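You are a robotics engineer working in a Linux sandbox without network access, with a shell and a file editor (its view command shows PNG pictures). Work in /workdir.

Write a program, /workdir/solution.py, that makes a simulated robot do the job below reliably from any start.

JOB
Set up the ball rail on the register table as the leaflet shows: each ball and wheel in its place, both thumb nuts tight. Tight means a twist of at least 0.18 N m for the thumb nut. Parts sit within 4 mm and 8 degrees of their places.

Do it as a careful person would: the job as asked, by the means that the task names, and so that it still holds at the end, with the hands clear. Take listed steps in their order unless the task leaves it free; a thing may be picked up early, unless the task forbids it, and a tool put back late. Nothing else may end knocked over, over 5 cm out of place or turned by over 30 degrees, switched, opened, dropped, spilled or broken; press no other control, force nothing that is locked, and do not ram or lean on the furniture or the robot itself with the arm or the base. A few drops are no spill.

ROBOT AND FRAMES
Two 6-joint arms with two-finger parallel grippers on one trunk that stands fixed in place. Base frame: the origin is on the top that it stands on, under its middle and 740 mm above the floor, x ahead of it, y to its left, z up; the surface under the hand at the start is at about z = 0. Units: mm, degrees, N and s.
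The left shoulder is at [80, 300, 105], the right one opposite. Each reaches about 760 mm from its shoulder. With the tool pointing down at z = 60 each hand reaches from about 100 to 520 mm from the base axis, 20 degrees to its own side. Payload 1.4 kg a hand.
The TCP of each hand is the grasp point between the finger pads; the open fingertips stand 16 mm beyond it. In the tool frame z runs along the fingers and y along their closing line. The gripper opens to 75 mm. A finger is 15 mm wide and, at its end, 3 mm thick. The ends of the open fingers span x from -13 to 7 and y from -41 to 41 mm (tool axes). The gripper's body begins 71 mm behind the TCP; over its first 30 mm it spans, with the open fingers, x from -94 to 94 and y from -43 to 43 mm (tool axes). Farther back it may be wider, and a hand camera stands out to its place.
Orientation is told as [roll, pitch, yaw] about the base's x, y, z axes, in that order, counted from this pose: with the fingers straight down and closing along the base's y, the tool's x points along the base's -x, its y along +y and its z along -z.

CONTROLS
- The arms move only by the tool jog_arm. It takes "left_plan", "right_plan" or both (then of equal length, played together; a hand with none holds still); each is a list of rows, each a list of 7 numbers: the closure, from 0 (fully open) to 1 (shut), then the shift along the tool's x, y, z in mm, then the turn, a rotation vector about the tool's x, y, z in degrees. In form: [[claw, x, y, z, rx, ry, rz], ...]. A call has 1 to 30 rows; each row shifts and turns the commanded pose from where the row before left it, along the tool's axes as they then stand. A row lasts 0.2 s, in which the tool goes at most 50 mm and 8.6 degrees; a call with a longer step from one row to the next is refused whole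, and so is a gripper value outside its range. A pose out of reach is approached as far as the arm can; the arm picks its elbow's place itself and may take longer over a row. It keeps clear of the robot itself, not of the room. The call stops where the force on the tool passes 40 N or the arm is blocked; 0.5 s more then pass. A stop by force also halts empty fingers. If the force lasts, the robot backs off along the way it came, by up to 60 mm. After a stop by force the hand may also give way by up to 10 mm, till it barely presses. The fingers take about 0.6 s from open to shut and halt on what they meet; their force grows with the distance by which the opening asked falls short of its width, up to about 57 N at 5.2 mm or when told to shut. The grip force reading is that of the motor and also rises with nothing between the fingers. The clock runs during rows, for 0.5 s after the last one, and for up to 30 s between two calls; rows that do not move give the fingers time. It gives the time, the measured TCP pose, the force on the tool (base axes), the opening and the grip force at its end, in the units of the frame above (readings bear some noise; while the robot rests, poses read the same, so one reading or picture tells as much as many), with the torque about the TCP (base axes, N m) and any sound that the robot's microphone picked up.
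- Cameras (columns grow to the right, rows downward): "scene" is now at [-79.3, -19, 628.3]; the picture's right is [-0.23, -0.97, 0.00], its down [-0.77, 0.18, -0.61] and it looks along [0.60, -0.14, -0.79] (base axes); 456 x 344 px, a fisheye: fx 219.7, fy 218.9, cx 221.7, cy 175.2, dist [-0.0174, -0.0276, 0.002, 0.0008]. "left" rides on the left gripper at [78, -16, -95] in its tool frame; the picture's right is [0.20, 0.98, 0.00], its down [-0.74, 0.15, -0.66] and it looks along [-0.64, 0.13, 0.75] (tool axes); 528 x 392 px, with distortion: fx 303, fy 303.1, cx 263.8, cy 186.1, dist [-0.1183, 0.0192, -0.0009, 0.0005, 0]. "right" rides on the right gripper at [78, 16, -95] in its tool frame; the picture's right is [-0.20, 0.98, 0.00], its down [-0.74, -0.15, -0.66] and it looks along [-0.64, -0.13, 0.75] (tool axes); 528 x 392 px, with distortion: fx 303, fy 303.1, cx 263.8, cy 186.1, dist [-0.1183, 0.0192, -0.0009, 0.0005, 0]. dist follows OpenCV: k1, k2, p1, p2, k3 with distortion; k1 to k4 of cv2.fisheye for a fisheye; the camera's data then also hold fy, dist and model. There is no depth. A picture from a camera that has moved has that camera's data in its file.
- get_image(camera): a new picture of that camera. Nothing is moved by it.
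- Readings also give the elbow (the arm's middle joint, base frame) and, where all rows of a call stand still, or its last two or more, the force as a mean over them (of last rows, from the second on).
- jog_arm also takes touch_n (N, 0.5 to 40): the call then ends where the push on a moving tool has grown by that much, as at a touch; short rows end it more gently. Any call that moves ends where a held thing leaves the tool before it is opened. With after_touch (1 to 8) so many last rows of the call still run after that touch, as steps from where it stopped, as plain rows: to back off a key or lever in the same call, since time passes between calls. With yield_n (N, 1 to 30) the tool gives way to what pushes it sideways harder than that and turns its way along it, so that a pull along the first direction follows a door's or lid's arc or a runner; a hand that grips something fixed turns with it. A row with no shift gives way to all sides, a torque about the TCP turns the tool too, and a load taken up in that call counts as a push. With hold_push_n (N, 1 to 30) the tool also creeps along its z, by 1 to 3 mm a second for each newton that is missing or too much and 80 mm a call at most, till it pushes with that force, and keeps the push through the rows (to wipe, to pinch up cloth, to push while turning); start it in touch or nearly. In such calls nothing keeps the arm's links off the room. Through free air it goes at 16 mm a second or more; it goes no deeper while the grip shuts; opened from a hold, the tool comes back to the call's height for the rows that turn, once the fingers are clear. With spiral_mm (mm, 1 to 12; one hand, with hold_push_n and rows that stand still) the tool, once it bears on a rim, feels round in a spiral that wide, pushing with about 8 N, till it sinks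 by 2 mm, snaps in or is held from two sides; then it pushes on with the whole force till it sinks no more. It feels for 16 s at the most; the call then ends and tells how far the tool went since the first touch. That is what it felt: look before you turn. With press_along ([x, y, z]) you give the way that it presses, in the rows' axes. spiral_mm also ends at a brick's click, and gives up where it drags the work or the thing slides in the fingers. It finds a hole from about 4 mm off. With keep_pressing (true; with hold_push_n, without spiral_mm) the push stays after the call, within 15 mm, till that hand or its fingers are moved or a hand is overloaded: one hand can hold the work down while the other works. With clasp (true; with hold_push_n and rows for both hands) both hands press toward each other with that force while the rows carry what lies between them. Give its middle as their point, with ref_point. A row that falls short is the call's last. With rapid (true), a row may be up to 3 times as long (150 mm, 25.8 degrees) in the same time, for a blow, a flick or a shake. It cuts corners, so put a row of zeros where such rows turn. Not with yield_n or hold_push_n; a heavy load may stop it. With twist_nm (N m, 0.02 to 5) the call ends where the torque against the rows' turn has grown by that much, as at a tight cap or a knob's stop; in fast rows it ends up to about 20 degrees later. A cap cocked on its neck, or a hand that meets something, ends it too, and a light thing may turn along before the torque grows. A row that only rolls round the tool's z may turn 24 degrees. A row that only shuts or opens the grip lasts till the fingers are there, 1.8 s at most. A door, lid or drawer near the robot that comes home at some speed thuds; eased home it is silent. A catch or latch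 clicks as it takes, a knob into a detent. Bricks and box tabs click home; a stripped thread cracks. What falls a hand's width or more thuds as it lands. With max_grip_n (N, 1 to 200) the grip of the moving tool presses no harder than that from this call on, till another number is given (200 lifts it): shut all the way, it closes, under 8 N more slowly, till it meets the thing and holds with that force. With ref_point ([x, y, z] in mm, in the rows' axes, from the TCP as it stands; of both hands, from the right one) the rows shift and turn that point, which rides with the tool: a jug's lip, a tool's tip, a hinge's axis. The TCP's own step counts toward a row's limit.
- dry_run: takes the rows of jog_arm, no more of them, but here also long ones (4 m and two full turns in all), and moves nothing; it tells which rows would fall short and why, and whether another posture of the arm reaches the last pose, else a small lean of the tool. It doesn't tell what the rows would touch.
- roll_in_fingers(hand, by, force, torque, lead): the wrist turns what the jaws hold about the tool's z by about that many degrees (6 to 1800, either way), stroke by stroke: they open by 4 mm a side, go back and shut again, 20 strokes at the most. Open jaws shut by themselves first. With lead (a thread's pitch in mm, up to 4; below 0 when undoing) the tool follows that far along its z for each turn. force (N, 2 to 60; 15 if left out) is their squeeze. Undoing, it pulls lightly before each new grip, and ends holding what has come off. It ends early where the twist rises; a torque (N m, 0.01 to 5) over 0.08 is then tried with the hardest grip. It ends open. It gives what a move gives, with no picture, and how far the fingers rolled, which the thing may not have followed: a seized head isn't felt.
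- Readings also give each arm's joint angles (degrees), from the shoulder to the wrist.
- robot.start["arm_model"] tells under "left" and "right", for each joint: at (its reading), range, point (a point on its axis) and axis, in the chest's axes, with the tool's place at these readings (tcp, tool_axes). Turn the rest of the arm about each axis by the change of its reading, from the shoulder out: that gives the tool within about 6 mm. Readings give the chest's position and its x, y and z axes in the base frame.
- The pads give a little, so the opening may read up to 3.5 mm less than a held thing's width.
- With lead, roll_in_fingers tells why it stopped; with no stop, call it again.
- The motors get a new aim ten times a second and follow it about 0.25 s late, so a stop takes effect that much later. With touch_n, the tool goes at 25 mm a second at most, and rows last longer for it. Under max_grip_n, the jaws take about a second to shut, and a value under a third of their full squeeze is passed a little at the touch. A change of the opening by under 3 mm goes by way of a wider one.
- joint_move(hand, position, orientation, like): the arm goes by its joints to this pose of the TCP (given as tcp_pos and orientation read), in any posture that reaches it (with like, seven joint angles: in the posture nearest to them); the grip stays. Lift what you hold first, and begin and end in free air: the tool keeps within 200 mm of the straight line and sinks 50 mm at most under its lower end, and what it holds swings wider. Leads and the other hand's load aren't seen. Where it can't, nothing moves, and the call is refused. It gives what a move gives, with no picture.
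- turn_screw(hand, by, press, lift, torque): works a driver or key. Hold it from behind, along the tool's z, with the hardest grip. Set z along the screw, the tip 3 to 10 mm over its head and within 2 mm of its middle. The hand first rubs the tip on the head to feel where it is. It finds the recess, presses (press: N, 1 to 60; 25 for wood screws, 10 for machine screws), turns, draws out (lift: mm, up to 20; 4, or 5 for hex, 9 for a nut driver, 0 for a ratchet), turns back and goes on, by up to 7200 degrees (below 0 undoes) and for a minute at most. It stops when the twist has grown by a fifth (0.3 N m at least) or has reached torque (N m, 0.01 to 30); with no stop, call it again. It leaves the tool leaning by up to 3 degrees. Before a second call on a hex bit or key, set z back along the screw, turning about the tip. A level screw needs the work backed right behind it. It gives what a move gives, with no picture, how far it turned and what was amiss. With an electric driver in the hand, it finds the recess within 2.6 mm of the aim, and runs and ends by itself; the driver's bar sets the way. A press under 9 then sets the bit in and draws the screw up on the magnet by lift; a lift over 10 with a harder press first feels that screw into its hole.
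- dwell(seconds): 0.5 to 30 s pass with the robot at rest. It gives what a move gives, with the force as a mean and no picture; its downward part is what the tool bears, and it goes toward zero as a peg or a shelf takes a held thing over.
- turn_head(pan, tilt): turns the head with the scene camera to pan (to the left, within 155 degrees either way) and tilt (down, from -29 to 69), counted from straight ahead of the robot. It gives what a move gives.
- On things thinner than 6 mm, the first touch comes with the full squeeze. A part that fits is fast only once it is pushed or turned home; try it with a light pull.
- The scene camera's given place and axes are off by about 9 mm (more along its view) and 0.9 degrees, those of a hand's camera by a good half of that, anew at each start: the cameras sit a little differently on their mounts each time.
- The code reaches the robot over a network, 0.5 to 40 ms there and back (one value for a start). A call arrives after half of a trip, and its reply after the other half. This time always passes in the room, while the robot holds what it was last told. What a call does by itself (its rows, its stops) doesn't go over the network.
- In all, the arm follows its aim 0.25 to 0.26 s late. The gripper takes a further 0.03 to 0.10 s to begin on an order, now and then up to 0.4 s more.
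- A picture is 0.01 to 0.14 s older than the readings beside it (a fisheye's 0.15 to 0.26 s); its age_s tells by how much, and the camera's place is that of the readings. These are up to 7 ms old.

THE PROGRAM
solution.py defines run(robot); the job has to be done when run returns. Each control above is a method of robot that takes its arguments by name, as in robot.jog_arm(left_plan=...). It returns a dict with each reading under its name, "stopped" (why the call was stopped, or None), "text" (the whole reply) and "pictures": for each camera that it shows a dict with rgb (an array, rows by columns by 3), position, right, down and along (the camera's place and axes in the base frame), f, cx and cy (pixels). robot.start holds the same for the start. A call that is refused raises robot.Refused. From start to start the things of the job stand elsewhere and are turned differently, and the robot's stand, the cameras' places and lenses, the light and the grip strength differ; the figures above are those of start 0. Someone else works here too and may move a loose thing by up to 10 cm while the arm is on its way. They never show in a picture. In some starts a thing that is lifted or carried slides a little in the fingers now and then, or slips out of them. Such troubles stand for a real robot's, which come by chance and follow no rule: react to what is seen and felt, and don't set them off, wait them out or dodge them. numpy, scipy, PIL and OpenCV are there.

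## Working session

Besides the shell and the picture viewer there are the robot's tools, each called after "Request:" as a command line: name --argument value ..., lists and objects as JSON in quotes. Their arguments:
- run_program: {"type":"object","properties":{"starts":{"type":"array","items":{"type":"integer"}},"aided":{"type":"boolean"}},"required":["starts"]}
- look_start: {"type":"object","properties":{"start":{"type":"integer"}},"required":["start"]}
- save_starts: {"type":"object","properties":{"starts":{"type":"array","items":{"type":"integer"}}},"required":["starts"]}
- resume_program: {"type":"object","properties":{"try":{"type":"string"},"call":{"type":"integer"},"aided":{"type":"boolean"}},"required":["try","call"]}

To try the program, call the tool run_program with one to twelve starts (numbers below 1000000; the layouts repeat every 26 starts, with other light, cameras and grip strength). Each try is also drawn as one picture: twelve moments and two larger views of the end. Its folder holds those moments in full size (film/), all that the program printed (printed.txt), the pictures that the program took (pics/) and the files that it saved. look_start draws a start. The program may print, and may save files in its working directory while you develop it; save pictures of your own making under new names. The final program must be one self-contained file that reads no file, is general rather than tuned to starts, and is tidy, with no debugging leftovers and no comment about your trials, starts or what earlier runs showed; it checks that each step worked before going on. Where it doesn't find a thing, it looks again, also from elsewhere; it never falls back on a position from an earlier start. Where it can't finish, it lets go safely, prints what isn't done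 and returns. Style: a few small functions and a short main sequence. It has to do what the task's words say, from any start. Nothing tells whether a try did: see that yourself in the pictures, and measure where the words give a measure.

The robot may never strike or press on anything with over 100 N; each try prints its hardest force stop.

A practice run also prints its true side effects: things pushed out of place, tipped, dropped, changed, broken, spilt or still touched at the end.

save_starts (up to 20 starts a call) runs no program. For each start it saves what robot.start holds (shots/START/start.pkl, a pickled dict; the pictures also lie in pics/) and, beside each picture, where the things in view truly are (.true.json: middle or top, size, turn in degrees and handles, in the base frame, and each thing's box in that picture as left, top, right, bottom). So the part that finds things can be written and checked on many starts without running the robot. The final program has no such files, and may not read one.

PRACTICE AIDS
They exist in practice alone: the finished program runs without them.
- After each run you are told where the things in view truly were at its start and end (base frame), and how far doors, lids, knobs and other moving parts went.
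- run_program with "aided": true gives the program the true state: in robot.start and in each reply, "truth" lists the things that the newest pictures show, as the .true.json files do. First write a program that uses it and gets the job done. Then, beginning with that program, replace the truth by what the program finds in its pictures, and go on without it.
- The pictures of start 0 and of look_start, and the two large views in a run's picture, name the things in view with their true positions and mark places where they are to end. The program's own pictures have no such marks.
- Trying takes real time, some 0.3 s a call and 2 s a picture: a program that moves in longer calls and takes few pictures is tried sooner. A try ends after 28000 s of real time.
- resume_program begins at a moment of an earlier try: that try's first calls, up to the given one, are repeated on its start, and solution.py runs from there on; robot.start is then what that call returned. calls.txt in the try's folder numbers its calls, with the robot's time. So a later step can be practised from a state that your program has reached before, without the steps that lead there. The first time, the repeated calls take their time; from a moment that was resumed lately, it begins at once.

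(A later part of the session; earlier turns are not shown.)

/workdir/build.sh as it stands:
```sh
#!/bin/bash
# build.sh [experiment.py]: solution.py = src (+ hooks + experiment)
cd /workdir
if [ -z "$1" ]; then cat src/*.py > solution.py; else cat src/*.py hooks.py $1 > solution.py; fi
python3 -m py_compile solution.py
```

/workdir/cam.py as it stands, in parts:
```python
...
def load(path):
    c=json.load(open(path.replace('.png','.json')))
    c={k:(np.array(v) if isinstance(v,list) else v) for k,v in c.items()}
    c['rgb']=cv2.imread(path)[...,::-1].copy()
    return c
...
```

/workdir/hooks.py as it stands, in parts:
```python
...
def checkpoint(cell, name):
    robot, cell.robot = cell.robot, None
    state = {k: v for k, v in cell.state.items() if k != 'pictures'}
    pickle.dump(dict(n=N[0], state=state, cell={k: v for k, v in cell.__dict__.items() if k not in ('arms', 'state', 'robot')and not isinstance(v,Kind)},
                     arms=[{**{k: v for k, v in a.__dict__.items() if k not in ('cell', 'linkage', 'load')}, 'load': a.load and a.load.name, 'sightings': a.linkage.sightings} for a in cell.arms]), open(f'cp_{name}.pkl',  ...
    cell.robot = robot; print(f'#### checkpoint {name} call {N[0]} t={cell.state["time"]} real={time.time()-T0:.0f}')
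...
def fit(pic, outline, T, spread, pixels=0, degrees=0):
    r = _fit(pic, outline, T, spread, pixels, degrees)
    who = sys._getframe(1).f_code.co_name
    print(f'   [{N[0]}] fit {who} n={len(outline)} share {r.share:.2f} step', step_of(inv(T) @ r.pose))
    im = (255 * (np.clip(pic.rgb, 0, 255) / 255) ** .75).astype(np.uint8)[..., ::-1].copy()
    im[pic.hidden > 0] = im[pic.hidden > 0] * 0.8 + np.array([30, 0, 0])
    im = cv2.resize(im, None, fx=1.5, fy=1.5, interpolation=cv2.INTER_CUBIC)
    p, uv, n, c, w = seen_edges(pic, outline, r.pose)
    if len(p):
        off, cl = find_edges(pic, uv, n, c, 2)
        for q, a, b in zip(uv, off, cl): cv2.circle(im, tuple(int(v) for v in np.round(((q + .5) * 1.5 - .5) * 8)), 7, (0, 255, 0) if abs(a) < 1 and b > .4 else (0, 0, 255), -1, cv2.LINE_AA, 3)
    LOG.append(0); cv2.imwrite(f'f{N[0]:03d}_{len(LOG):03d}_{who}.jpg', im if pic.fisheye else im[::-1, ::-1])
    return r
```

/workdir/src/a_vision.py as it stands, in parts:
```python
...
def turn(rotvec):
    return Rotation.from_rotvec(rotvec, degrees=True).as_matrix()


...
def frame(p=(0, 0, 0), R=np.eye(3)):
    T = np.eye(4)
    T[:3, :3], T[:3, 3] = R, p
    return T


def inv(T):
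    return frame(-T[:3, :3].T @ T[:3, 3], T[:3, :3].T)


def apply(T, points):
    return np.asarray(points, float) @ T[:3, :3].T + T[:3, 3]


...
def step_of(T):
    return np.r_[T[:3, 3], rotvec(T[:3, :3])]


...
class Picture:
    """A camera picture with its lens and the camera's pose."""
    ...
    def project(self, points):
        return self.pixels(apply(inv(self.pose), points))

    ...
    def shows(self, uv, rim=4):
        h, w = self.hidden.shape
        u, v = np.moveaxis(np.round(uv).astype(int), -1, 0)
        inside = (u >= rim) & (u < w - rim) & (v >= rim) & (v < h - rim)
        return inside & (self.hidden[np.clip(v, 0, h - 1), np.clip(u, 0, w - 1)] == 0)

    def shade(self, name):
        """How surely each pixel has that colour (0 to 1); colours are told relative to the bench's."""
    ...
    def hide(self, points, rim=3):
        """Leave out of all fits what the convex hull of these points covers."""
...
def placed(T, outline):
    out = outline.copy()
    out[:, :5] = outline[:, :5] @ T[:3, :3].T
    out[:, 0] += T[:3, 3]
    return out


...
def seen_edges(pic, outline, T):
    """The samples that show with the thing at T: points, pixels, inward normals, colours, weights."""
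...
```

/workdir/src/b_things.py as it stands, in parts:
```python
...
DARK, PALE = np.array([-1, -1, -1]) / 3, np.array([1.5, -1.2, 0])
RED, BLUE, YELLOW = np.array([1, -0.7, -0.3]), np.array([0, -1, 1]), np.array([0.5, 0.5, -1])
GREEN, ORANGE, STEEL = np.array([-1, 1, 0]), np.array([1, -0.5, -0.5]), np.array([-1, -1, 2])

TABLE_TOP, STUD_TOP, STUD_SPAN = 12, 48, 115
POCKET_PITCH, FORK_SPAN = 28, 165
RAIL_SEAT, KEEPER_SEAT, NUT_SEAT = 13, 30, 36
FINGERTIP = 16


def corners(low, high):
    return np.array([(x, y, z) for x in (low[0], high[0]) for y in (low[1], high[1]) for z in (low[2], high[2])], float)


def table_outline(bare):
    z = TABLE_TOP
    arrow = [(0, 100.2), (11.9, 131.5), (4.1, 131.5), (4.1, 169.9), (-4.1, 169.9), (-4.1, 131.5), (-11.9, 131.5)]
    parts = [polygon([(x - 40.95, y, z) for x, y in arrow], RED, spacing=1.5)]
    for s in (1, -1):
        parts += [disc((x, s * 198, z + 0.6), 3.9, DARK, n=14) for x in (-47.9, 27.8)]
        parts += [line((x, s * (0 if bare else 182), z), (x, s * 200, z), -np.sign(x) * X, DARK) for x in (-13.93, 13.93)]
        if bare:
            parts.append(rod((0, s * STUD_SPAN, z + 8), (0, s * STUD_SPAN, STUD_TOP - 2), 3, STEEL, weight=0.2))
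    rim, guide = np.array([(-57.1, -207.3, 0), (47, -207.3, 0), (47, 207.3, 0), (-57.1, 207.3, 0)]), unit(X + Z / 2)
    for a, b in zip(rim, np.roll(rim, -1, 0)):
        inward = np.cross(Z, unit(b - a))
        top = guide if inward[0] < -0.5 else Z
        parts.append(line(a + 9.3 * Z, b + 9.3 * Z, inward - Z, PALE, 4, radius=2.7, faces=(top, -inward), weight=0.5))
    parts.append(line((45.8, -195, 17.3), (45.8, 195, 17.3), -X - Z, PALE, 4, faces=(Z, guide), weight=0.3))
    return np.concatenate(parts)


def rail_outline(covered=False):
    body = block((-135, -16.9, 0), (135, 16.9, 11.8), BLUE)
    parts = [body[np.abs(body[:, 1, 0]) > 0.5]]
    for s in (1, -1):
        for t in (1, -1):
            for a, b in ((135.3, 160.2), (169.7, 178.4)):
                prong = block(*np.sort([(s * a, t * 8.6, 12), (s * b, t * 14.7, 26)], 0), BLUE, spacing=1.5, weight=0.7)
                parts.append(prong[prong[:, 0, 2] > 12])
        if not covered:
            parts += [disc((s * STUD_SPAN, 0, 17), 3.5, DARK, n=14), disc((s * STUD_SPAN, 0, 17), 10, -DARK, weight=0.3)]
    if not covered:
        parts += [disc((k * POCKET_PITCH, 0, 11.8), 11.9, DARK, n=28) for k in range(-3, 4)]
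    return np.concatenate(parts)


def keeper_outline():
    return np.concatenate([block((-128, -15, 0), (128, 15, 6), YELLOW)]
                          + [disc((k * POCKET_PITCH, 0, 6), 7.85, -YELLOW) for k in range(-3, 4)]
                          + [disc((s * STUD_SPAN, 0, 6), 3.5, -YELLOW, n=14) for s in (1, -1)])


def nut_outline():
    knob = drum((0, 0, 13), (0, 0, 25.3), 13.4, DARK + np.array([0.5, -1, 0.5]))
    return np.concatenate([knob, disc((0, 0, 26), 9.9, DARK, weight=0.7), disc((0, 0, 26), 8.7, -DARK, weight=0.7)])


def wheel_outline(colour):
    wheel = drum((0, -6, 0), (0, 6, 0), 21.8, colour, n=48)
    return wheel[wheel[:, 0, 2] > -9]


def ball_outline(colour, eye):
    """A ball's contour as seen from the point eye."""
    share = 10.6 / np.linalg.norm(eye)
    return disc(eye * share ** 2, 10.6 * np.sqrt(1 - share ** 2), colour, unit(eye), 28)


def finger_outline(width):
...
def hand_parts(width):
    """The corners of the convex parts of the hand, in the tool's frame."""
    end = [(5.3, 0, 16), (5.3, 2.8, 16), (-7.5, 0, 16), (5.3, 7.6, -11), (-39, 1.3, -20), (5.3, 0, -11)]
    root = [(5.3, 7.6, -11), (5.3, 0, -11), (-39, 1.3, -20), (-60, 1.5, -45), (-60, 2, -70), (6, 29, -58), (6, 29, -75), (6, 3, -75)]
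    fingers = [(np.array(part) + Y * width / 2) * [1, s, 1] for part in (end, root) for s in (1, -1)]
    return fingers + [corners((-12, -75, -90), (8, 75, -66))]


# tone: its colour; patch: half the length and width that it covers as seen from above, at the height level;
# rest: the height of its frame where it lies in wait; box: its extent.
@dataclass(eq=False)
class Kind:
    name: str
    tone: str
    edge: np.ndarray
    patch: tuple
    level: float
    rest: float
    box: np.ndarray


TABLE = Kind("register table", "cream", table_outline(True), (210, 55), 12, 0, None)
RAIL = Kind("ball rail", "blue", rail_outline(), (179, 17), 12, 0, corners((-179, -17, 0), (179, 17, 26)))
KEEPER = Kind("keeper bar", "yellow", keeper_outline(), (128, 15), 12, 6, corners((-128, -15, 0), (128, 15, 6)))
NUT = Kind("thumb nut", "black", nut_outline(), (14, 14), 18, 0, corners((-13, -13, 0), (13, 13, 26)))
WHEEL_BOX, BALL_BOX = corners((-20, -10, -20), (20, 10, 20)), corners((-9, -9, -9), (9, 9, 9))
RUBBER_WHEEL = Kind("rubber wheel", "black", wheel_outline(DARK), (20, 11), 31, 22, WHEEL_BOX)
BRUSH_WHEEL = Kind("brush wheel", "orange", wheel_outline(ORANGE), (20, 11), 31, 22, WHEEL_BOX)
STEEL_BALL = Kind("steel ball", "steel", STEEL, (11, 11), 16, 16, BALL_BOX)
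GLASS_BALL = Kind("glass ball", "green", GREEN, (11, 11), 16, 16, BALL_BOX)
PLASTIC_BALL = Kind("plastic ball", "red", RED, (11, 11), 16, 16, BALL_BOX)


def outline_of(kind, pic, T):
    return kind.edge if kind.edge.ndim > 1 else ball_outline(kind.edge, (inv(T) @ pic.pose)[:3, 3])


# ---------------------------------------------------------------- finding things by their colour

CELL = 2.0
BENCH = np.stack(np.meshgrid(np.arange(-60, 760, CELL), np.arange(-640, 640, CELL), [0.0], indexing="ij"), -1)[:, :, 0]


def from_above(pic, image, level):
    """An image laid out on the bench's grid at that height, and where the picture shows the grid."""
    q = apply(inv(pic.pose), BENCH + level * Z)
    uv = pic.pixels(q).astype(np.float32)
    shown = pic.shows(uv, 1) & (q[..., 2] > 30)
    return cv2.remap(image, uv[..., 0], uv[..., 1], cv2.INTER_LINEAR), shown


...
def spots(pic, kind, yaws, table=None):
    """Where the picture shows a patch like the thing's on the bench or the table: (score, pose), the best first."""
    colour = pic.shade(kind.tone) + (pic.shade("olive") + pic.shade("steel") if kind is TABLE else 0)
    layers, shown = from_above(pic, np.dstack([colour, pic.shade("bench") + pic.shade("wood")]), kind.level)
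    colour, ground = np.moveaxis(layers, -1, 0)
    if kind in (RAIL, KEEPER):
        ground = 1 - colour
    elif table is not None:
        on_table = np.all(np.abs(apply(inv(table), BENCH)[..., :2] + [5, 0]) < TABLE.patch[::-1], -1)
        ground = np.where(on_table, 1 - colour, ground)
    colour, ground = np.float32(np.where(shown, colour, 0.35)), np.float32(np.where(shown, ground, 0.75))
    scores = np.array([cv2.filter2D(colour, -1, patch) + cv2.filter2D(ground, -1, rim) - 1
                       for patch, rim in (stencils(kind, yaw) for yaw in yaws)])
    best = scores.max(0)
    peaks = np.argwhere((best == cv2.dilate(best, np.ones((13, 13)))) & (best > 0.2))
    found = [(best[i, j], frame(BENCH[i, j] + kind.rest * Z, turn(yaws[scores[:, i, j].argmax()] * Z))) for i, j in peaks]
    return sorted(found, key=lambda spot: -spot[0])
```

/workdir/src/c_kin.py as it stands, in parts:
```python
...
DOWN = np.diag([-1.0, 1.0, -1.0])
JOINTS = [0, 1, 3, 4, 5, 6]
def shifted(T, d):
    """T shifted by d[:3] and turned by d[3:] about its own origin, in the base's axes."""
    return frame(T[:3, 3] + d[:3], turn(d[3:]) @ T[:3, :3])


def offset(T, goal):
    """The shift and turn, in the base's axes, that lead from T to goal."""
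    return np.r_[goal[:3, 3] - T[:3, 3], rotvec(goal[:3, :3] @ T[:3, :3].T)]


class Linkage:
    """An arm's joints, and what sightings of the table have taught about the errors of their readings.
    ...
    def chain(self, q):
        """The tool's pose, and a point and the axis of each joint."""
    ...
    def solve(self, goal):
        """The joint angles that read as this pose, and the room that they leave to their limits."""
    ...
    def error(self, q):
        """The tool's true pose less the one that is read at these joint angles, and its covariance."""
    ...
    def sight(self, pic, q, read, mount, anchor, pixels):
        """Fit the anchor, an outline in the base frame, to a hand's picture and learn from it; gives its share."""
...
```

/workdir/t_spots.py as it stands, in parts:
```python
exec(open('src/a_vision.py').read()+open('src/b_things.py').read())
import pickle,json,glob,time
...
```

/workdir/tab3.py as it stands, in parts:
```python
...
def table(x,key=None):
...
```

View /workdir/v/a.png

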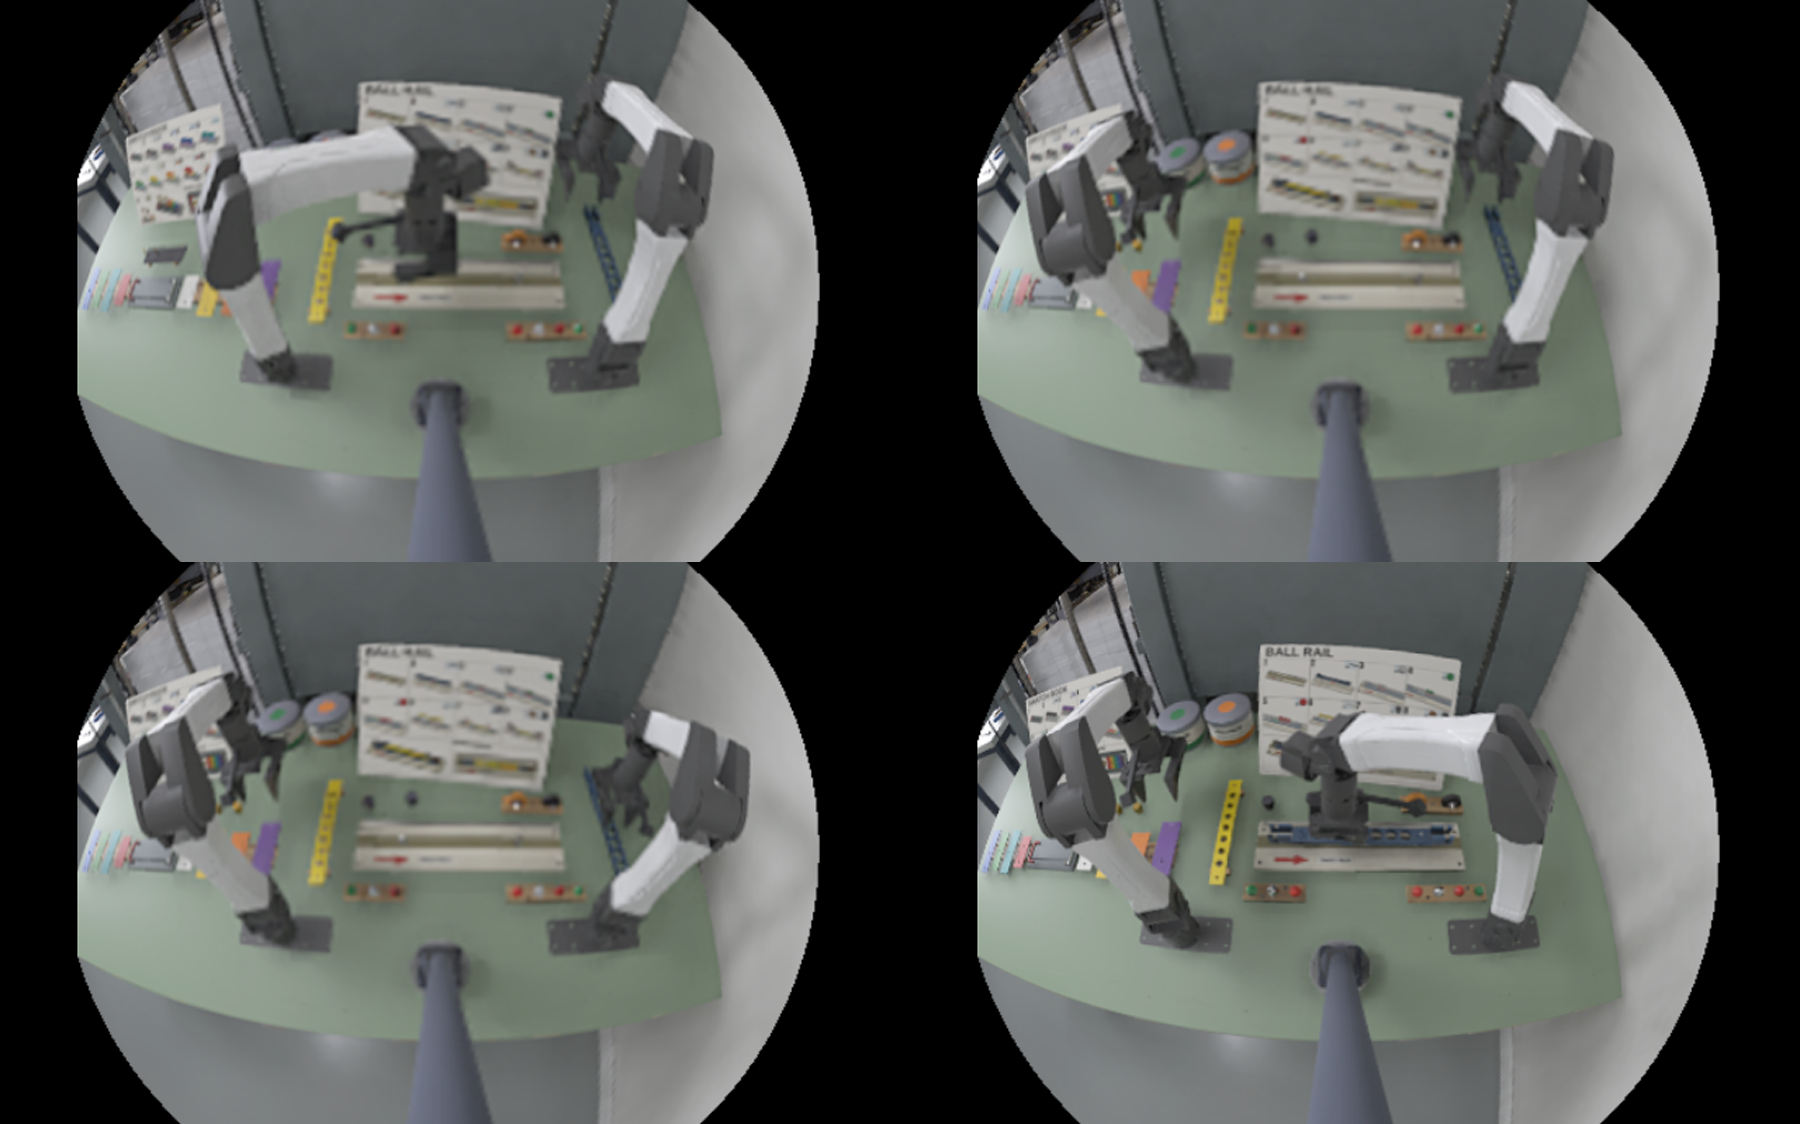

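```bash
cd /workdir && python3 - <<'EOF'
s=open('src/b_things.py').read()
s=s.replace("TABLE_TOP, STUD_TOP, STUD_SPAN = 12, 48, 115","TABLE_TOP, STUD_TOP, STUD_SPAN = 12, 50, 115")
s=s.replace("(0, s * STUD_SPAN, STUD_TOP - 2)","(0, s * STUD_SPAN, STUD_TOP - 4)")
s=s.replace("11.9, DARK, n=28) for k","11.9, 0.2 * DARK - BLUE, n=28) for k")
s=s.replace("FINGERTIP = 16\n","")
a=s.index("# tone: its colour"); b=s.index("def outline_of")
s=s[:a]+'''@dataclass(eq=False)
class Kind:
    name: str
    tone: str
    outline: np.ndarray  # for a ball, only the colour of its edge
    patch: tuple  # half the length and width that it covers as seen from above,
    level: float  # at this height
    rest: float = 0  # the height of its frame where it lies in wait
    box: np.ndarray = None
    spread: tuple = ()  # how far its pose may differ from the expected one
    hold: tuple = ()  # the height of the point by which it is held, and how far beyond the TCP that is held
    width: float = 0
    squeeze: float = 200


def ball(name, tone, edge):
    return Kind(name, tone, edge, (11, 11), 16, 16, corners((-9, -9, -9), (9, 9, 9)), (8, 8, 1, 0.1, 0.1, 0.1), (0, 11), 22, 20)


def wheel(name, tone, edge):
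    return Kind(name, tone, wheel_outline(edge), (20, 11), 31, 22, corners((-20, -10, -20), (20, 10, 20)),
                (8, 8, 1, 2, 0.1, 3), (0, 24), 12, 25)


TABLE = Kind("register table", "cream", table_outline(True), (210, 55), 12)
RAIL = Kind("ball rail", "blue", rail_outline(), (179, 17), 12, 0, corners((-179, -17, 0), (179, 17, 26)),
            (15, 10, 2, 1, 1, 3), (6, 12.5), 34)
KEEPER = Kind("keeper bar", "yellow", keeper_outline(), (128, 15), 12, 6, corners((-128, -15, 0), (128, 15, 6)),
              (10, 10, 6, 1, 1, 3), (3, 13.5), 30)
NUT = Kind("thumb nut", "black", nut_outline(), (14, 14), 18, 0, corners((-13, -13, 0), (13, 13, 26)),
           (8, 8, 1, 0.5, 0.5, 0.1), (19, 8), 27.5)
RUBBER_WHEEL, BRUSH_WHEEL = wheel("rubber wheel", "black", DARK), wheel("brush wheel", "orange", ORANGE)
STEEL_BALL, GLASS_BALL = ball("steel ball", "steel", STEEL), ball("glass ball", "green", GREEN)
PLASTIC_BALL = ball("plastic ball", "red", RED)
BARS, WHEELS, BALLS = (RAIL, KEEPER), (RUBBER_WHEEL, BRUSH_WHEEL), (STEEL_BALL, GLASS_BALL, PLASTIC_BALL)


def measure(pic, kind, T, pixels=0, spread=None):
    """Fit a thing expected at T to the picture."""
    outline = ball_outline(kind.outline, (inv(T) @ pic.pose)[:3, 3]) if kind in BALLS else kind.outline
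    return fit(pic, outline, T, spread or kind.spread, pixels, 3 if kind in BARS else 0)


def coloured(pic, kind, T):
    """The share of the thing's middle that has its colour in the picture."""
    spots = apply(T, np.mean(kind.box, 0) + np.stack(np.meshgrid(*[np.linspace(-4, 4, 5)] * 3), -1).reshape(-1, 3))
    uv = pic.project(spots + (14 * Z if kind in WHEELS else 6 * Z if kind is NUT else 0))
    u, v = np.round(uv[pic.shows(uv)]).astype(int).T
    return pic.shade(kind.tone)[v, u].sum() / len(uv)
'''+s[s.index("\n\n# ---------------------------------------------------------------- finding"):]
s=s.replace("if kind in (RAIL, KEEPER):","if kind in BARS:")
open('src/b_things.py','w').write(s)
EOF
cat > src/d_arm.py <<'EOF'


# ---------------------------------------------------------------- arms

class Trouble(Exception):
    """A step that did not work."""


def pointing(yaw, lean=0.0):
    """The tool's axes with its camera looking along yaw and its fingers leaning that way."""
    return turn(yaw * Z) @ turn(-lean * Y) @ DOWN


def raised(T, dz):
    return frame(dz * Z) @ T


def heading(v):
    return np.degrees(np.arctan2(v[1], v[0]))


def apart(A, B):
    """The level distance between two frames."""
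    return np.linalg.norm(A[:2, 3] - B[:2, 3])


class Arm:
    """One arm with its hand and camera. Poses are true ones, as far as the table's sightings tell."""

    def __init__(self, cell, side):
        self.cell, self.side, self.sign = cell, side, 1 if side == "left" else -1
        self.linkage = Linkage(cell.state["arm_model"][side], cell.state["chest position"])
        self.mount = inv(self.read) @ Picture(cell.state["pictures"][side]).pose
        self.home = frame((290, self.sign * 370, 115), pointing(0))
        self.claw, self.load, self.in_hand = 0.0, None, None

    def reading(self, name):
        return np.array(self.cell.state[f"{self.side}_{name}"])

    @property
    def angles(self):
        return self.reading("joint angles")[JOINTS]

    @property
    def read(self):
        R = Rotation.from_euler("xyz", self.reading("orientation"), degrees=True).as_matrix()
        return frame(self.reading("tcp_pos"), R @ DOWN)

    @property
    def pose(self):
        return shifted(self.read, self.linkage.error(self.angles)[0])

    def polar(self, T):
        """The level distance and the bearing of T from the arm's foot."""
        way = (T[:3, 3] - self.linkage.base)[:2]
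        return np.linalg.norm(way), heading(way)

    def as_read(self, goal):
        """What the readings are when the tool is truly at goal."""
        read = shifted(goal, -self.linkage.error(self.angles)[0])
        return shifted(goal, -self.linkage.error(self.linkage.solve(read)[0])[0])

    def reaches(self, *goals):
        return all(self.linkage.solve(self.as_read(goal))[1] > 2 for goal in goals)

    def clears_body(self, *goals):
        """Whether the hand keeps clear of the arm's foot at these poses, with some room to spare."""
        radius, bearing = self.polar(goals[-1])
        if radius > 200:
            return True
        inward = frame(turn(bearing * Z) @ (-8 * X))
        way = [self.read] + [self.as_read(T) for T in (self.outside(goals[0]), *[inward @ goal for goal in goals])]
        rows = [[self.claw, *map(float, step_of(inv(a) @ b))] for a, b in zip(way, way[1:])]
        return not any("fall short" in key for key in self.cell.robot.dry_run(**{self.side + "_plan": rows}))

    def outside(self, T):
        """T, moved away from the arm's foot if it is close to it."""
        radius, bearing = self.polar(T)
        return frame(turn(bearing * Z) @ (max(0, 190 - radius) * X)) @ T

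    def leaning(self, T):
        """T, with the fingers leaning outward as far as it takes to reach it."""
        axis = turn(self.polar(T)[1] * Z) @ -Y
        for lean in range(0, 41, 4):
            if self.reaches(goal := shifted(T, np.r_[0, 0, 0, lean * axis])):
                return goal
        raise Trouble(f"the {self.side} arm cannot reach {np.round(T[:3, 3])}")

    def aloft(self, T):
        """T, raised till the hand and its load pass over all that stands on the bench."""
        points = np.vstack([hand_parts(30)[0]] + ([apply(self.in_hand, self.load.box)] if self.load else []))
        return raised(T, max(0, self.cell.top + 10 - apply(T, points)[:, 2].min()))

    def jog(self, steps, **options):
        """Run these steps of the tool, each in its axes as they then stand."""
        rows = [[self.claw, *map(float, step)] for step in steps]
        for first in range(0, len(rows), 30):
            stopped = self.cell.call("jog_arm", **{self.side + "_plan": rows[first:first + 30]}, **options)["stopped"]
            if stopped:
                raise Trouble(f"the {self.side} arm was stopped: {stopped}")

    def go(self, *goals, pace=None):
        """Move through the goals, starting and ending gently at each."""
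        here, steps, pace = self.read, [], pace or (28 if self.load else 40)
        for goal in map(self.as_read, goals):
            start, way = here, offset(here, goal)
            n = int(max(np.linalg.norm(way[:3]) / pace, np.linalg.norm(way[3:]) / min(8, pace / 4)) + 0.95) + 1
            shares = np.ones(n)
            shares[[0, -1]] = 0.5
            for share in np.cumsum(shares) / shares.sum():
                there = shifted(start, share * way)
                steps.append(step_of(inv(here) @ there))
                here = there
        self.jog(steps)

    def miss(self, goal):
        way = offset(self.pose, goal)
        return max(np.linalg.norm(way[:3]), 2 * np.linalg.norm(way[3:]))

    def settle(self, goal, within=1.5, tries=3):
        """Creep up on a goal close by."""
        for _ in range(tries):
            if self.miss(goal) > within:
                self.go(goal)

    def travel(self, goal, *then):
        """Go to goal over the top of all that stands on the bench."""
        start, end = self.aloft(self.pose), self.aloft(goal)
        way = [self.pose]
        for T in (start, self.outside(start), self.outside(end), end):
            if np.linalg.norm(T[:3, 3] - way[-1][:3, 3]) > 4 and np.linalg.norm(T[:3, 3] - goal[:3, 3]) > 4:
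                way.append(self.leaning(T))
        self.go(*way[1:], goal, *then)

    def park(self):
        if self.miss(self.home) > 15:
            self.travel(self.home)

    def open(self, width=75):
        self.claw, self.load = 1 - width / 75, None
        self.jog([np.zeros(6)])

    def shut(self, force):
        self.claw = 1.0
        self.jog([np.zeros(6)], max_grip_n=force)
        return float(self.reading("width"))

    def picture(self, data, width):
        """A picture of the hand's camera in the tool's frame, less what the hand hides."""
        pic = Picture(data)
        pic.pose = self.mount
        for part in hand_parts(width):
            pic.hide(part)
        return pic

    def look(self):
        """A picture whose pose is checked against the table if that shows. It also updates the load's place."""
        pic = self.picture(self.cell.call("get_image", camera=self.side)["pictures"][self.side], self.reading("width"))
        if self.load:
            found = measure(pic, self.load, self.in_hand, 20, (4, 1, 3, 2, 4, 1))
            if found.share < 0.4:
                raise Trouble(f"the {self.load.name} is not where it was in the fingers")
            self.in_hand = found.pose
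            pic.hide(apply(self.in_hand, self.load.box))
        pic.pose = self.pose @ self.mount
        if len(seen_edges(pic, self.cell.anchor, np.eye(4))[0]) > 90:
            self.linkage.sight(pic, self.angles, self.read, self.mount, self.cell.anchor, 0)
        return pic

    def calibrate(self, views):
        """Learn the camera's mount from the fingers and the arm's errors from the table, seen from these poses."""
        shots = []
        for view in views:
            self.travel(self.leaning(view))
            shots.append((self.cell.call("get_image", camera=self.side)["pictures"][self.side], self.angles, self.read))
        pic = Picture({**shots[0][0], "rgb": np.mean([shot[0]["rgb"] for shot in shots], 0)})
        pic.pose = self.mount
        fingers = fit(pic, finger_outline(75), np.eye(4), [5, 5, 5, 0.4, 0.4, 0.4], 24)
        if fingers.share < 0.6:
            raise Trouble(f"the {self.side} camera does not show its fingers clearly")
        self.mount = inv(fingers.pose) @ self.mount
        for pixels in (64, 16):
            for data, angles, read in shots:
                self.linkage.sightings = [sighting for sighting in self.linkage.sightings if sighting[0] is not angles]
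                self.linkage.sight(self.picture(data, 75), angles, read, self.mount, self.cell.anchor, pixels)
        if len(self.linkage.sightings) < len(views) - 1:
            raise Trouble(f"the {self.side} camera does not find the register table")


class Cell:
    """The robot, the table and what has been put on it."""

    def __init__(self, robot):
        self.robot, self.state = robot, dict(robot.start)
        self.arms = [Arm(self, "left"), Arm(self, "right")]
        self.table = self.anchor = self.view = None
        self.top, self.filled = STUD_TOP, []

    def call(self, name, **arguments):
        reply = getattr(self.robot, name)(**arguments)
        self.state.update(reply)
        return reply

    def overview(self):
        """A new picture of the head's camera, less what the robot hides."""
        self.view = Picture(self.call("get_image", camera="scene")["pictures"]["scene"])
        self.view.hide(corners((-50, -50, 0), (50, 50, 300)))
        for arm in self.arms:
            tool, joints, _ = arm.linkage.chain(arm.angles)
            self.view.hide(arm.linkage.base + corners((-40, -105, 0), (40, 105, 5)))
            for a, b in zip([arm.linkage.base, *joints[1:]], joints[1:]):
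                self.view.hide(np.vstack([end + corners([-25] * 3, [25] * 3) for end in (a, b)]), 1)
            self.view.hide(apply(tool, corners((-40, -70, -140), (30, 70, 16))), 1)
        return self.view

    def seat(self, y, z, yaw=90):
        """A frame on the line of the studs."""
        return self.table @ frame((0, y, z), turn(yaw * Z))

    def nearest_arm(self, T):
        return min(self.arms, key=lambda arm: arm.polar(T)[0])

    def make_way(self, arm):
        for other in self.arms:
            if other is not arm:
                other.park()
EOF
cat > src/e_steps.py <<'EOF'


# ---------------------------------------------------------------- finding and picking up

def candidates(cell, pic, kind):
    """Where a thing of this kind may lie in the picture, other than in its place."""
    yaws = np.arange(-90, 90, 3) if kind in BARS else [heading(cell.table[:, 1])]
    for score, T in spots(pic, kind, yaws, cell.table):
        x, y, _ = apply(inv(cell.table), T[:3, 3])
        if abs(x + 5) < 55 and abs(y) < 210:
            score, T = score - 0.3, raised(T, TABLE_TOP)
        if cell.nearest_arm(T).polar(T)[0] < 570 and not any(apart(T, seat) < 16 for seat in cell.filled):
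            yield score, T


def best(found, count):
    return [T for _, T in sorted(found, key=lambda spot: -spot[0])[:count]]


def examine(arm, kind, guess):
    """Look at a place from short of it; gives the picture and the pose of such a thing there, if any."""
    radius, bearing = arm.polar(guess)
    radius = np.clip(radius - 20, 170, 320)
    lean = -30 if arm.polar(guess)[0] < 170 else 0
    arm.cell.make_way(arm)
    arm.claw = 0.0
    arm.travel(frame(arm.linkage.base + turn(bearing * Z) @ (radius, 0, 100), pointing(bearing, lean)))
    pic = arm.look()
    for T in best([(score - apart(T, guess) / 300, T) for score, T in candidates(arm.cell, pic, kind)], 3):
        found = measure(pic, kind, T, 30 if kind in BARS else 12)
        if found.share > 0.55 and (kind in BARS or coloured(pic, kind, found.pose) > 0.4):
            return pic, found.pose
    return pic, None


def glimpses(cell):
    """Pictures of the bench, from ever other places."""
    yield cell.view
    for arm in cell.arms:
        arm.park()
    yield cell.overview()


def find(cell, kind):
    """The arm that has found a thing of this kind, its picture, and the thing's pose."""
    for view in glimpses(cell):
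        for guess in best(candidates(cell, view, kind), 4):
            arm = cell.nearest_arm(guess)
            pic, T = examine(arm, kind, guess)
            cell.view.hide(apply(guess if T is None else T, kind.box), 1)
            if T is not None:
                return arm, pic, T
    raise Trouble(f"no {kind.name} is to be seen")


def heights(cell, pic):
    """How high things may stand on each cell of the bench's grid."""
    free = np.ones(BENCH.shape[:2])
    for view in (cell.view, pic):
        layer, shown = from_above(view, view.shade("bench"), 0)
        free = np.where(shown, layer, free)
    taken = cv2.morphologyEx(np.uint8(free < 0.4), cv2.MORPH_OPEN, np.ones((3, 3)))
    height = taken * (14 + 1.7 * CELL * cv2.distanceTransform(taken, cv2.DIST_L2, 3))
    x, y, _ = np.moveaxis(apply(inv(cell.table), BENCH), -1, 0)
    height = np.where((abs(x + 5) < 60) & (abs(y) < 215), np.where(abs(x) < 20, 40, np.where(x > 35, 18, 12)), height)
    return cv2.dilate(np.float32(height), np.ones((3, 3)))


def crowding(height, tool, width):
    """How deep the hand at this pose would reach into things."""
    points = np.vstack([(part[:, None] + np.linspace(0, 1, 4)[:, None, None, None] * (part - part[:, None])).reshape(-1, 3)
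                        for part in hand_parts(width)] + [[(94, 0, -95)]])
    points = apply(tool, points)
    i, j = np.clip(np.round((points - BENCH[0, 0])[:, :2] / CELL).astype(int), 0, np.array(height.shape) - 1).T
    return np.max(height[i, j] + 2 - points[:, 2], initial=0)


def grip_pose(kind, T, R):
    return frame(apply(T, kind.hold[0] * Z), R) @ frame(-kind.hold[1] * Z)


def grips(arm, kind, T):
    """The tool's axes with which the thing can be gripped, each with how little it is liked."""
    radius, bearing = arm.polar(T)
    if kind in BARS or kind in WHEELS:
        flip = 180 if abs((heading(T[:, 0]) - bearing + 180) % 360 - 180) > 90 else 0
        return [(abs(lean), T[:3, :3] @ pointing(flip, lean)) for lean in (0, 5, 10, 15, 20, 30, -15, -30)]
    rolls = range(-90, 91, 15)
    if kind is NUT:
        return [(lean + (20 if lean else 0) + abs(roll) / 30, pointing(bearing + roll, lean)) for roll in rolls for lean in (0, 10, 20, 30)]
    liked = -30 if radius < 140 else 0
    return [(abs(lean - liked) / 2 + abs(roll) / 30, pointing(bearing, lean) @ turn(roll * Z))
            for roll in rolls for lean in (0, 10, 20, 30, -15, -30)]


def pick(arm, pic, kind, T, serves=lambda tool: True):
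    """Pick up the thing at T, as seen in that picture, with a grip that serves for what follows."""
    gap = kind.width + 14
    pic.hide(apply(T, kind.box), 5)
    height = heights(arm.cell, pic)
    tools = [(dislike, grip_pose(kind, T, R)) for dislike, R in grips(arm, kind, T)]
    for _, tool in sorted(tools, key=lambda grip: grip[0] + (0 if kind in BARS else 5 * crowding(height, grip[1], gap))):
        hover = tool @ frame(-35 * Z)
        if arm.reaches(tool, hover) and serves(tool) and arm.clears_body(hover, tool):
            break
    else:
        raise Trouble(f"the {arm.side} hand cannot grip the {kind.name}")
    arm.travel(hover)
    found = measure(arm.look(), kind, T, 10)
    if found.share < 0.5 or apart(found.pose, T) > 8:
        raise Trouble(f"the {kind.name} has been moved")
    R = found.pose[:3, :3] @ T[:3, :3].T @ tool[:3, :3] if kind in BARS or kind in WHEELS else tool[:3, :3]
    T, tool = found.pose, grip_pose(kind, found.pose, R)
    arm.claw = 1 - gap / 75
    arm.go(tool @ frame(-22 * Z), tool, pace=14)
    arm.settle(tool)
    if arm.miss(tool) > 4:
        raise Trouble(f"the fingers do not get down beside the {kind.name}")
    if abs(arm.shut(kind.squeeze) - kind.width + 0.5) > 3:
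        raise Trouble(f"the fingers missed the {kind.name}")
    arm.load, arm.in_hand = kind, inv(arm.pose) @ T
    arm.in_hand[1, 3] = 0
    arm.go(raised(arm.pose, 22), pace=14)


def let_go(arm):
    """Open the fingers a little and draw them back."""
    arm.open(arm.load.width + 10)
    arm.go(arm.leaning(arm.pose @ frame(-35 * Z)), pace=25)


def confirm(arm, kind, seat):
    """Look whether the thing sits in its place."""
    arm.open()
    pic = arm.look()
    found = measure(pic, kind, seat, 6)
    print("confirm", kind.name, step_of(inv(seat) @ found.pose), found.share, coloured(pic, kind, found.pose))


# ---------------------------------------------------------------- the steps

def find_table(cell):
    cell.call("turn_head", pan=0, tilt=62)
    found = spots(cell.overview(), TABLE, np.arange(60, 121, 2))
    cell.table = found[0][1] @ frame((0, -5, 0), turn(-90 * Z))
    cell.anchor = placed(cell.table, TABLE.outline)
    views = [((-45, 150, 115), 0), ((-35, 70, 90), 45), ((0, 0, 85), 90), ((-10, 160, 95), 80)]
    for arm in cell.arms:
        arm.calibrate([cell.table @ frame((x, arm.sign * y, z), pointing(-arm.sign * yaw)) for (x, y, z), yaw in views])
        arm.park()
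    cell.overview()


def wiggle(arm, radius, sink, twist):
    """Lower the hand by sink while it circles ever wider, up to radius, and comes back to the middle."""
    n = int(6 * radius) + 6
    k = np.arange(n + 1)
    size = np.minimum(np.minimum(k / (n - 4), 1), (n - k) / 2)
    way = np.stack([radius * size * np.cos(k), radius * size * np.sin(k), -sink * np.minimum(k / 4, 1),
                    0 * k, 0 * k, twist * size * np.sin(0.6 * k)], 1)
    poses = [shifted(arm.read, d) for d in way]
    arm.jog([step_of(inv(a) @ b) for a, b in zip(poses, poses[1:])])


def lower_on_studs(arm, seat):
    """Bring the bar's holes over the studs and feel its way down onto them."""
    holes = [STUD_SPAN * X, -STUD_SPAN * X]
    over = raised(seat, STUD_TOP + 4 - seat[2, 3])
    for radius in (2.5, 3.5, 5, 5):
        arm.go(over @ inv(arm.in_hand), pace=12)
        arm.look()
        arm.settle(over @ inv(arm.in_hand), 1.0, 4)
        print("over", step_of(inv(over) @ arm.pose @ arm.in_hand))
        arm.go(raised(over, -14) @ inv(arm.in_hand), pace=4)
        print("down", apply(arm.pose @ arm.in_hand, holes)[:, 2])
        if apply(arm.pose @ arm.in_hand, holes)[:, 2].max() > STUD_TOP - 4:
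            wiggle(arm, radius, 0, 1)
            print("wiggled", apply(arm.pose @ arm.in_hand, holes)[:, 2])
        if apply(arm.pose @ arm.in_hand, holes)[:, 2].max() <= STUD_TOP - 4:
            arm.go(raised(arm.pose, seat[2, 3] - 3 - (arm.pose @ arm.in_hand)[2, 3]), pace=5)
            print("seated", step_of(inv(seat) @ arm.pose @ arm.in_hand), arm.reading("ft_force"))
            return
        arm.go(raised(arm.pose, 14), pace=8)
    raise Trouble(f"the {arm.load.name} does not go onto the studs")


def lay_bar(cell, kind, height):
    arm, pic, T = find(cell, kind)
    if abs((heading(T[:, 0]) - arm.polar(T)[1] + 180) % 360 - 180) > 90:
        T = T @ frame(R=turn(180 * Z))
    seat = cell.seat(0, height, -arm.sign * 90)
    lift = cell.top + 10
    pick(arm, pic, kind, T, lambda tool: arm.reaches(*[raised(P, lift + 2 - P[2, 3]) @ inv(T) @ tool for P in (T, seat)]))
    arm.go(arm.aloft(arm.pose))
    arm.look()
    way = [frame((285, arm.sign * 385, lift), turn(heading(P[:, 0]) * Z)) for P in (T, seat)]
    arm.go(*[P @ inv(arm.in_hand) for P in (*way, raised(seat, lift - height))])
    lower_on_studs(arm, seat)
    let_go(arm)
    confirm(arm, kind, seat)
    parts = [placed(cell.table, table_outline(False)), placed(cell.seat(0, RAIL_SEAT), rail_outline(kind is KEEPER))]
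    cell.anchor = np.concatenate(parts + ([placed(seat, KEEPER.outline)] if kind is KEEPER else []))


def bringing(arm, seat, yaw):
    """The most upright pose of the tool, looking along yaw, that brings a round load to the seat and above it."""
    for lean in range(0, 36, 5):
        R = arm.cell.table[:3, :3] @ pointing(yaw, lean)
        tool = frame(seat[:3, 3] - R @ arm.in_hand[:3, 3], R)
        if arm.reaches(tool, raised(tool, 28)):
            return tool
    raise Trouble(f"the {arm.side} hand cannot bring the {arm.load.name} to its place")


def drop_ball(cell, kind, pockets):
    arm, pic, T = find(cell, kind)
    seats = [cell.seat((4 - pocket) * POCKET_PITCH, TABLE_TOP + 11) for pocket in pockets]
    seat = min((seat for seat in seats if all(apart(seat, other) > 5 for other in cell.filled)), key=lambda seat: arm.polar(seat)[0])
    pick(arm, pic, kind, T)
    tool = bringing(arm, raised(seat, 10), -arm.sign * 90)
    arm.travel(raised(tool, 18))
    arm.settle(raised(tool, 18), 2)
    arm.go(tool, pace=8)
    print("ball at", offset(arm.pose, tool))
    let_go(arm)
    confirm(arm, kind, seat)
    cell.filled.append(seat)


def set_wheel(cell, kind, side):
    arm, pic, T = find(cell, kind)
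    seat = cell.seat(side * FORK_SPAN, TABLE_TOP + 22)
    pick(arm, pic, kind, T)
    tool = bringing(arm, seat, -arm.sign * 90)
    arm.travel(raised(tool, 28))
    arm.settle(raised(tool, 14), 1.2)
    arm.go(raised(tool, -1), pace=5)
    print("wheel at", offset(arm.pose, tool))
    let_go(arm)
    confirm(arm, kind, seat)
    cell.filled.append(seat)
EOF
cat > x1.py <<'EOF'

def run(robot):
    cell = Cell(robot)
    find_table(cell); checkpoint(cell, 'table')
    lay_bar(cell, RAIL, RAIL_SEAT); checkpoint(cell, 'rail')
    for kind, pockets in ((STEEL_BALL, (1, 2)), (GLASS_BALL, (3, 4)), (PLASTIC_BALL, (5, 6, 7))):
        for _ in pockets:
            drop_ball(cell, kind, pockets)
        checkpoint(cell, kind.tone)
    lay_bar(cell, KEEPER, KEEPER_SEAT); checkpoint(cell, 'keeper')
EOF
sed -i "s/who = sys._getframe(1).f_code.co_name/who = sys._getframe(1).f_code.co_name; who = sys._getframe(2).f_code.co_name + '_' + sys._getframe(1).f_locals['kind'].tone if who == 'measure' else who/" hooks.py
./build.sh x1.py
```

```text
(no output)
```

Request:
run_program --starts '[0]'

```text
start 0: the program crashed; ended at 26 s after 21 calls; force stops 0; side effects: none; picture: runs/010_start0/film.png
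truly, at the start (base frame, mm): ball rail middle [288.0, -379.0, 13.0], turned 4.0 degrees; keeper bar middle [285.0, 240.0, 15.0], turned 0.0 degrees; steel ball middle [147.0, 125.0, 16.0], turned -90.0 degrees; glass ball middle [147.0, 167.0, 16.0], turned -90.0 degrees; rubber wheel middle [353.0, -241.0, 22.0], turned -90.0 degrees; brush wheel middle [353.0, -161.0, 22.0], turned -90.0 degrees; thumb nut middle [349.0, 155.0, 13.0], turned -157.0 degrees; thumb nut middle [358.0, 62.0, 13.0], turned 164.0 degrees; orange ink can middle [595.0, 285.0, 46.0], turned -80.0 degrees; colour strip middle [220.0, 375.0, 14.0], turned 0.0 degrees; post nut middle [345.0, 485.0, 12.0], turned -180.0 degrees; green ink can middle [585.0, 420.0, 46.0], turned -87.0 degrees; leaflet middle [515.0, -30.0, 133.0], turned -96.0 degrees; colour strip middle [220.0, 525.0, 14.0], turned 0.0 degrees; front cover middle [220.0, 600.0, 14.0], turned 0.0 degrees
truly, at the end (base frame, mm): ball rail middle [288.0, -379.0, 13.0], turned 4.0 degrees; keeper bar middle [285.0, 240.0, 15.0], turned 0.0 degrees; steel ball middle [147.0, 125.0, 16.0], turned -90.0 degrees; glass ball middle [147.0, 167.0, 16.0], turned -90.0 degrees; plastic ball middle [147.0, 83.0, 16.0], turned -90.0 degrees; rubber wheel middle [353.0, -241.0, 22.0], turned -90.0 degrees; brush wheel middle [353.0, -161.0, 22.0], turned -90.0 degrees; thumb nut middle [349.0, 155.0, 13.0], turned -157.0 degrees; thumb nut middle [358.0, 62.0, 13.0], turned 164.0 degrees; colour strip middle [220.0, 375.0, 14.0], turned 0.0 degrees; colour strip middle [220.0, 450.0, 14.0], turned 0.0 degrees; post nut middle [345.0, 485.0, 12.0], turned -180.0 degrees; front cover middle [220.0, 600.0, 14.0], turned 0.0 degrees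; green ink can middle [585.0, 420.0, 46.0], turned -87.0 degrees; orange ink can middle [595.0, 285.0, 46.0], turned -80.0 degrees; leaflet middle [515.0, -30.0, 133.0], turned -96.0 degrees
  2.    0.09  0.02 -0.39]
   [10] fit sight n=892 share 0.96 step [-1.72  0.38  1.96  0.01 -0.06  0.11]
   [10] fit sight n=892 share 0.94 step [ 0.13  0.81  0.62  0.12 -0.18  0.22]
   [10] fit sight n=892 share 0.95 step [-1.07  0.11 -0.38 -0.15  0.03  0.11]
   [10] fit sight n=892 share 0.94 step [ 0.99 -0.78 -0.65  0.01  0.11 -0.37]
   [10] fit sight n=892 share 0.96 step [-2.02  0.21  1.86 -0.09  0.01  0.02]
   [10] fit sight n=892 share 0.94 step [ 0.12  0.78  0.58  0.12 -0.17  0.22]
   [19] fit calibrate n=170 share 0.95 step [-6.82 -3.14 -6.93 -0.47 -0.21  0.48]
   [19] fit sight n=892 share 0.94 step [13.17 -8.36 -0.32 -0.86  2.35 -2.59]
   [19] fit sight n=892 share 0.90 step [-1.89  0.33  2.11 -0.02 -0.16  0.11]
   [19] fit sight n=892 share 0.92 step [-0.44  0.17  1.38 -0.1   0.07  0.11]
   [19] fit sight n=892 share 0.91 step [ 0.75 -0.92 -0.3  -0.22 -0.01 -0.25]
   [19] fit sight n=892 share 0.94 step [ 0.    0.01  0.07  0.14  0.03 -0.08]
   [19] fit sight n=892 share 0.90 step [-0.19  0.5   0.02 -0.01 -0.07  0.1 ]
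   [19] fit sight n=892 share 0.92 step [-0.53  0.22  1.08  0.03  0.09  0.19]
   [19] fit sight n=892 share 0.90 step [ 0.79 -0.9  -0.39 -0.21 -0.01 -0.24]
Traceback (most recent call last):
  File "solution.py", line 1082, in run
    find_table(cell); checkpoint(cell, 'table')
                      ~~~~~~~~~~^^^^^^^^^^^^^^^
  File "solution.py", line 1055, in checkpoint
    pickle.dump(dict(n=N[0], state=state, cell={k: v for k, v in cell.__dict__.items() if k not in ('arms', 'state', 'robot')and not isinstance(v,Kind)},
    ~~~~~~~~~~~^^^^^^^^^^^^^^^^^^^^^^^^^^^^^^^^^^^^^^^^^^^^^^^^^^^^^^^^^^^^^^^^^^^^^^^^^^^^^^^^^^^^^^^^^^^^^^^^^^^^^^^^^^^^^^^^^^^^^^^^^^^^^^^^^^^^^^^^^^
_pickle.PicklingError: Can't pickle <class '<run_path>.Picture'>: import of module '<run_path>' failed
```

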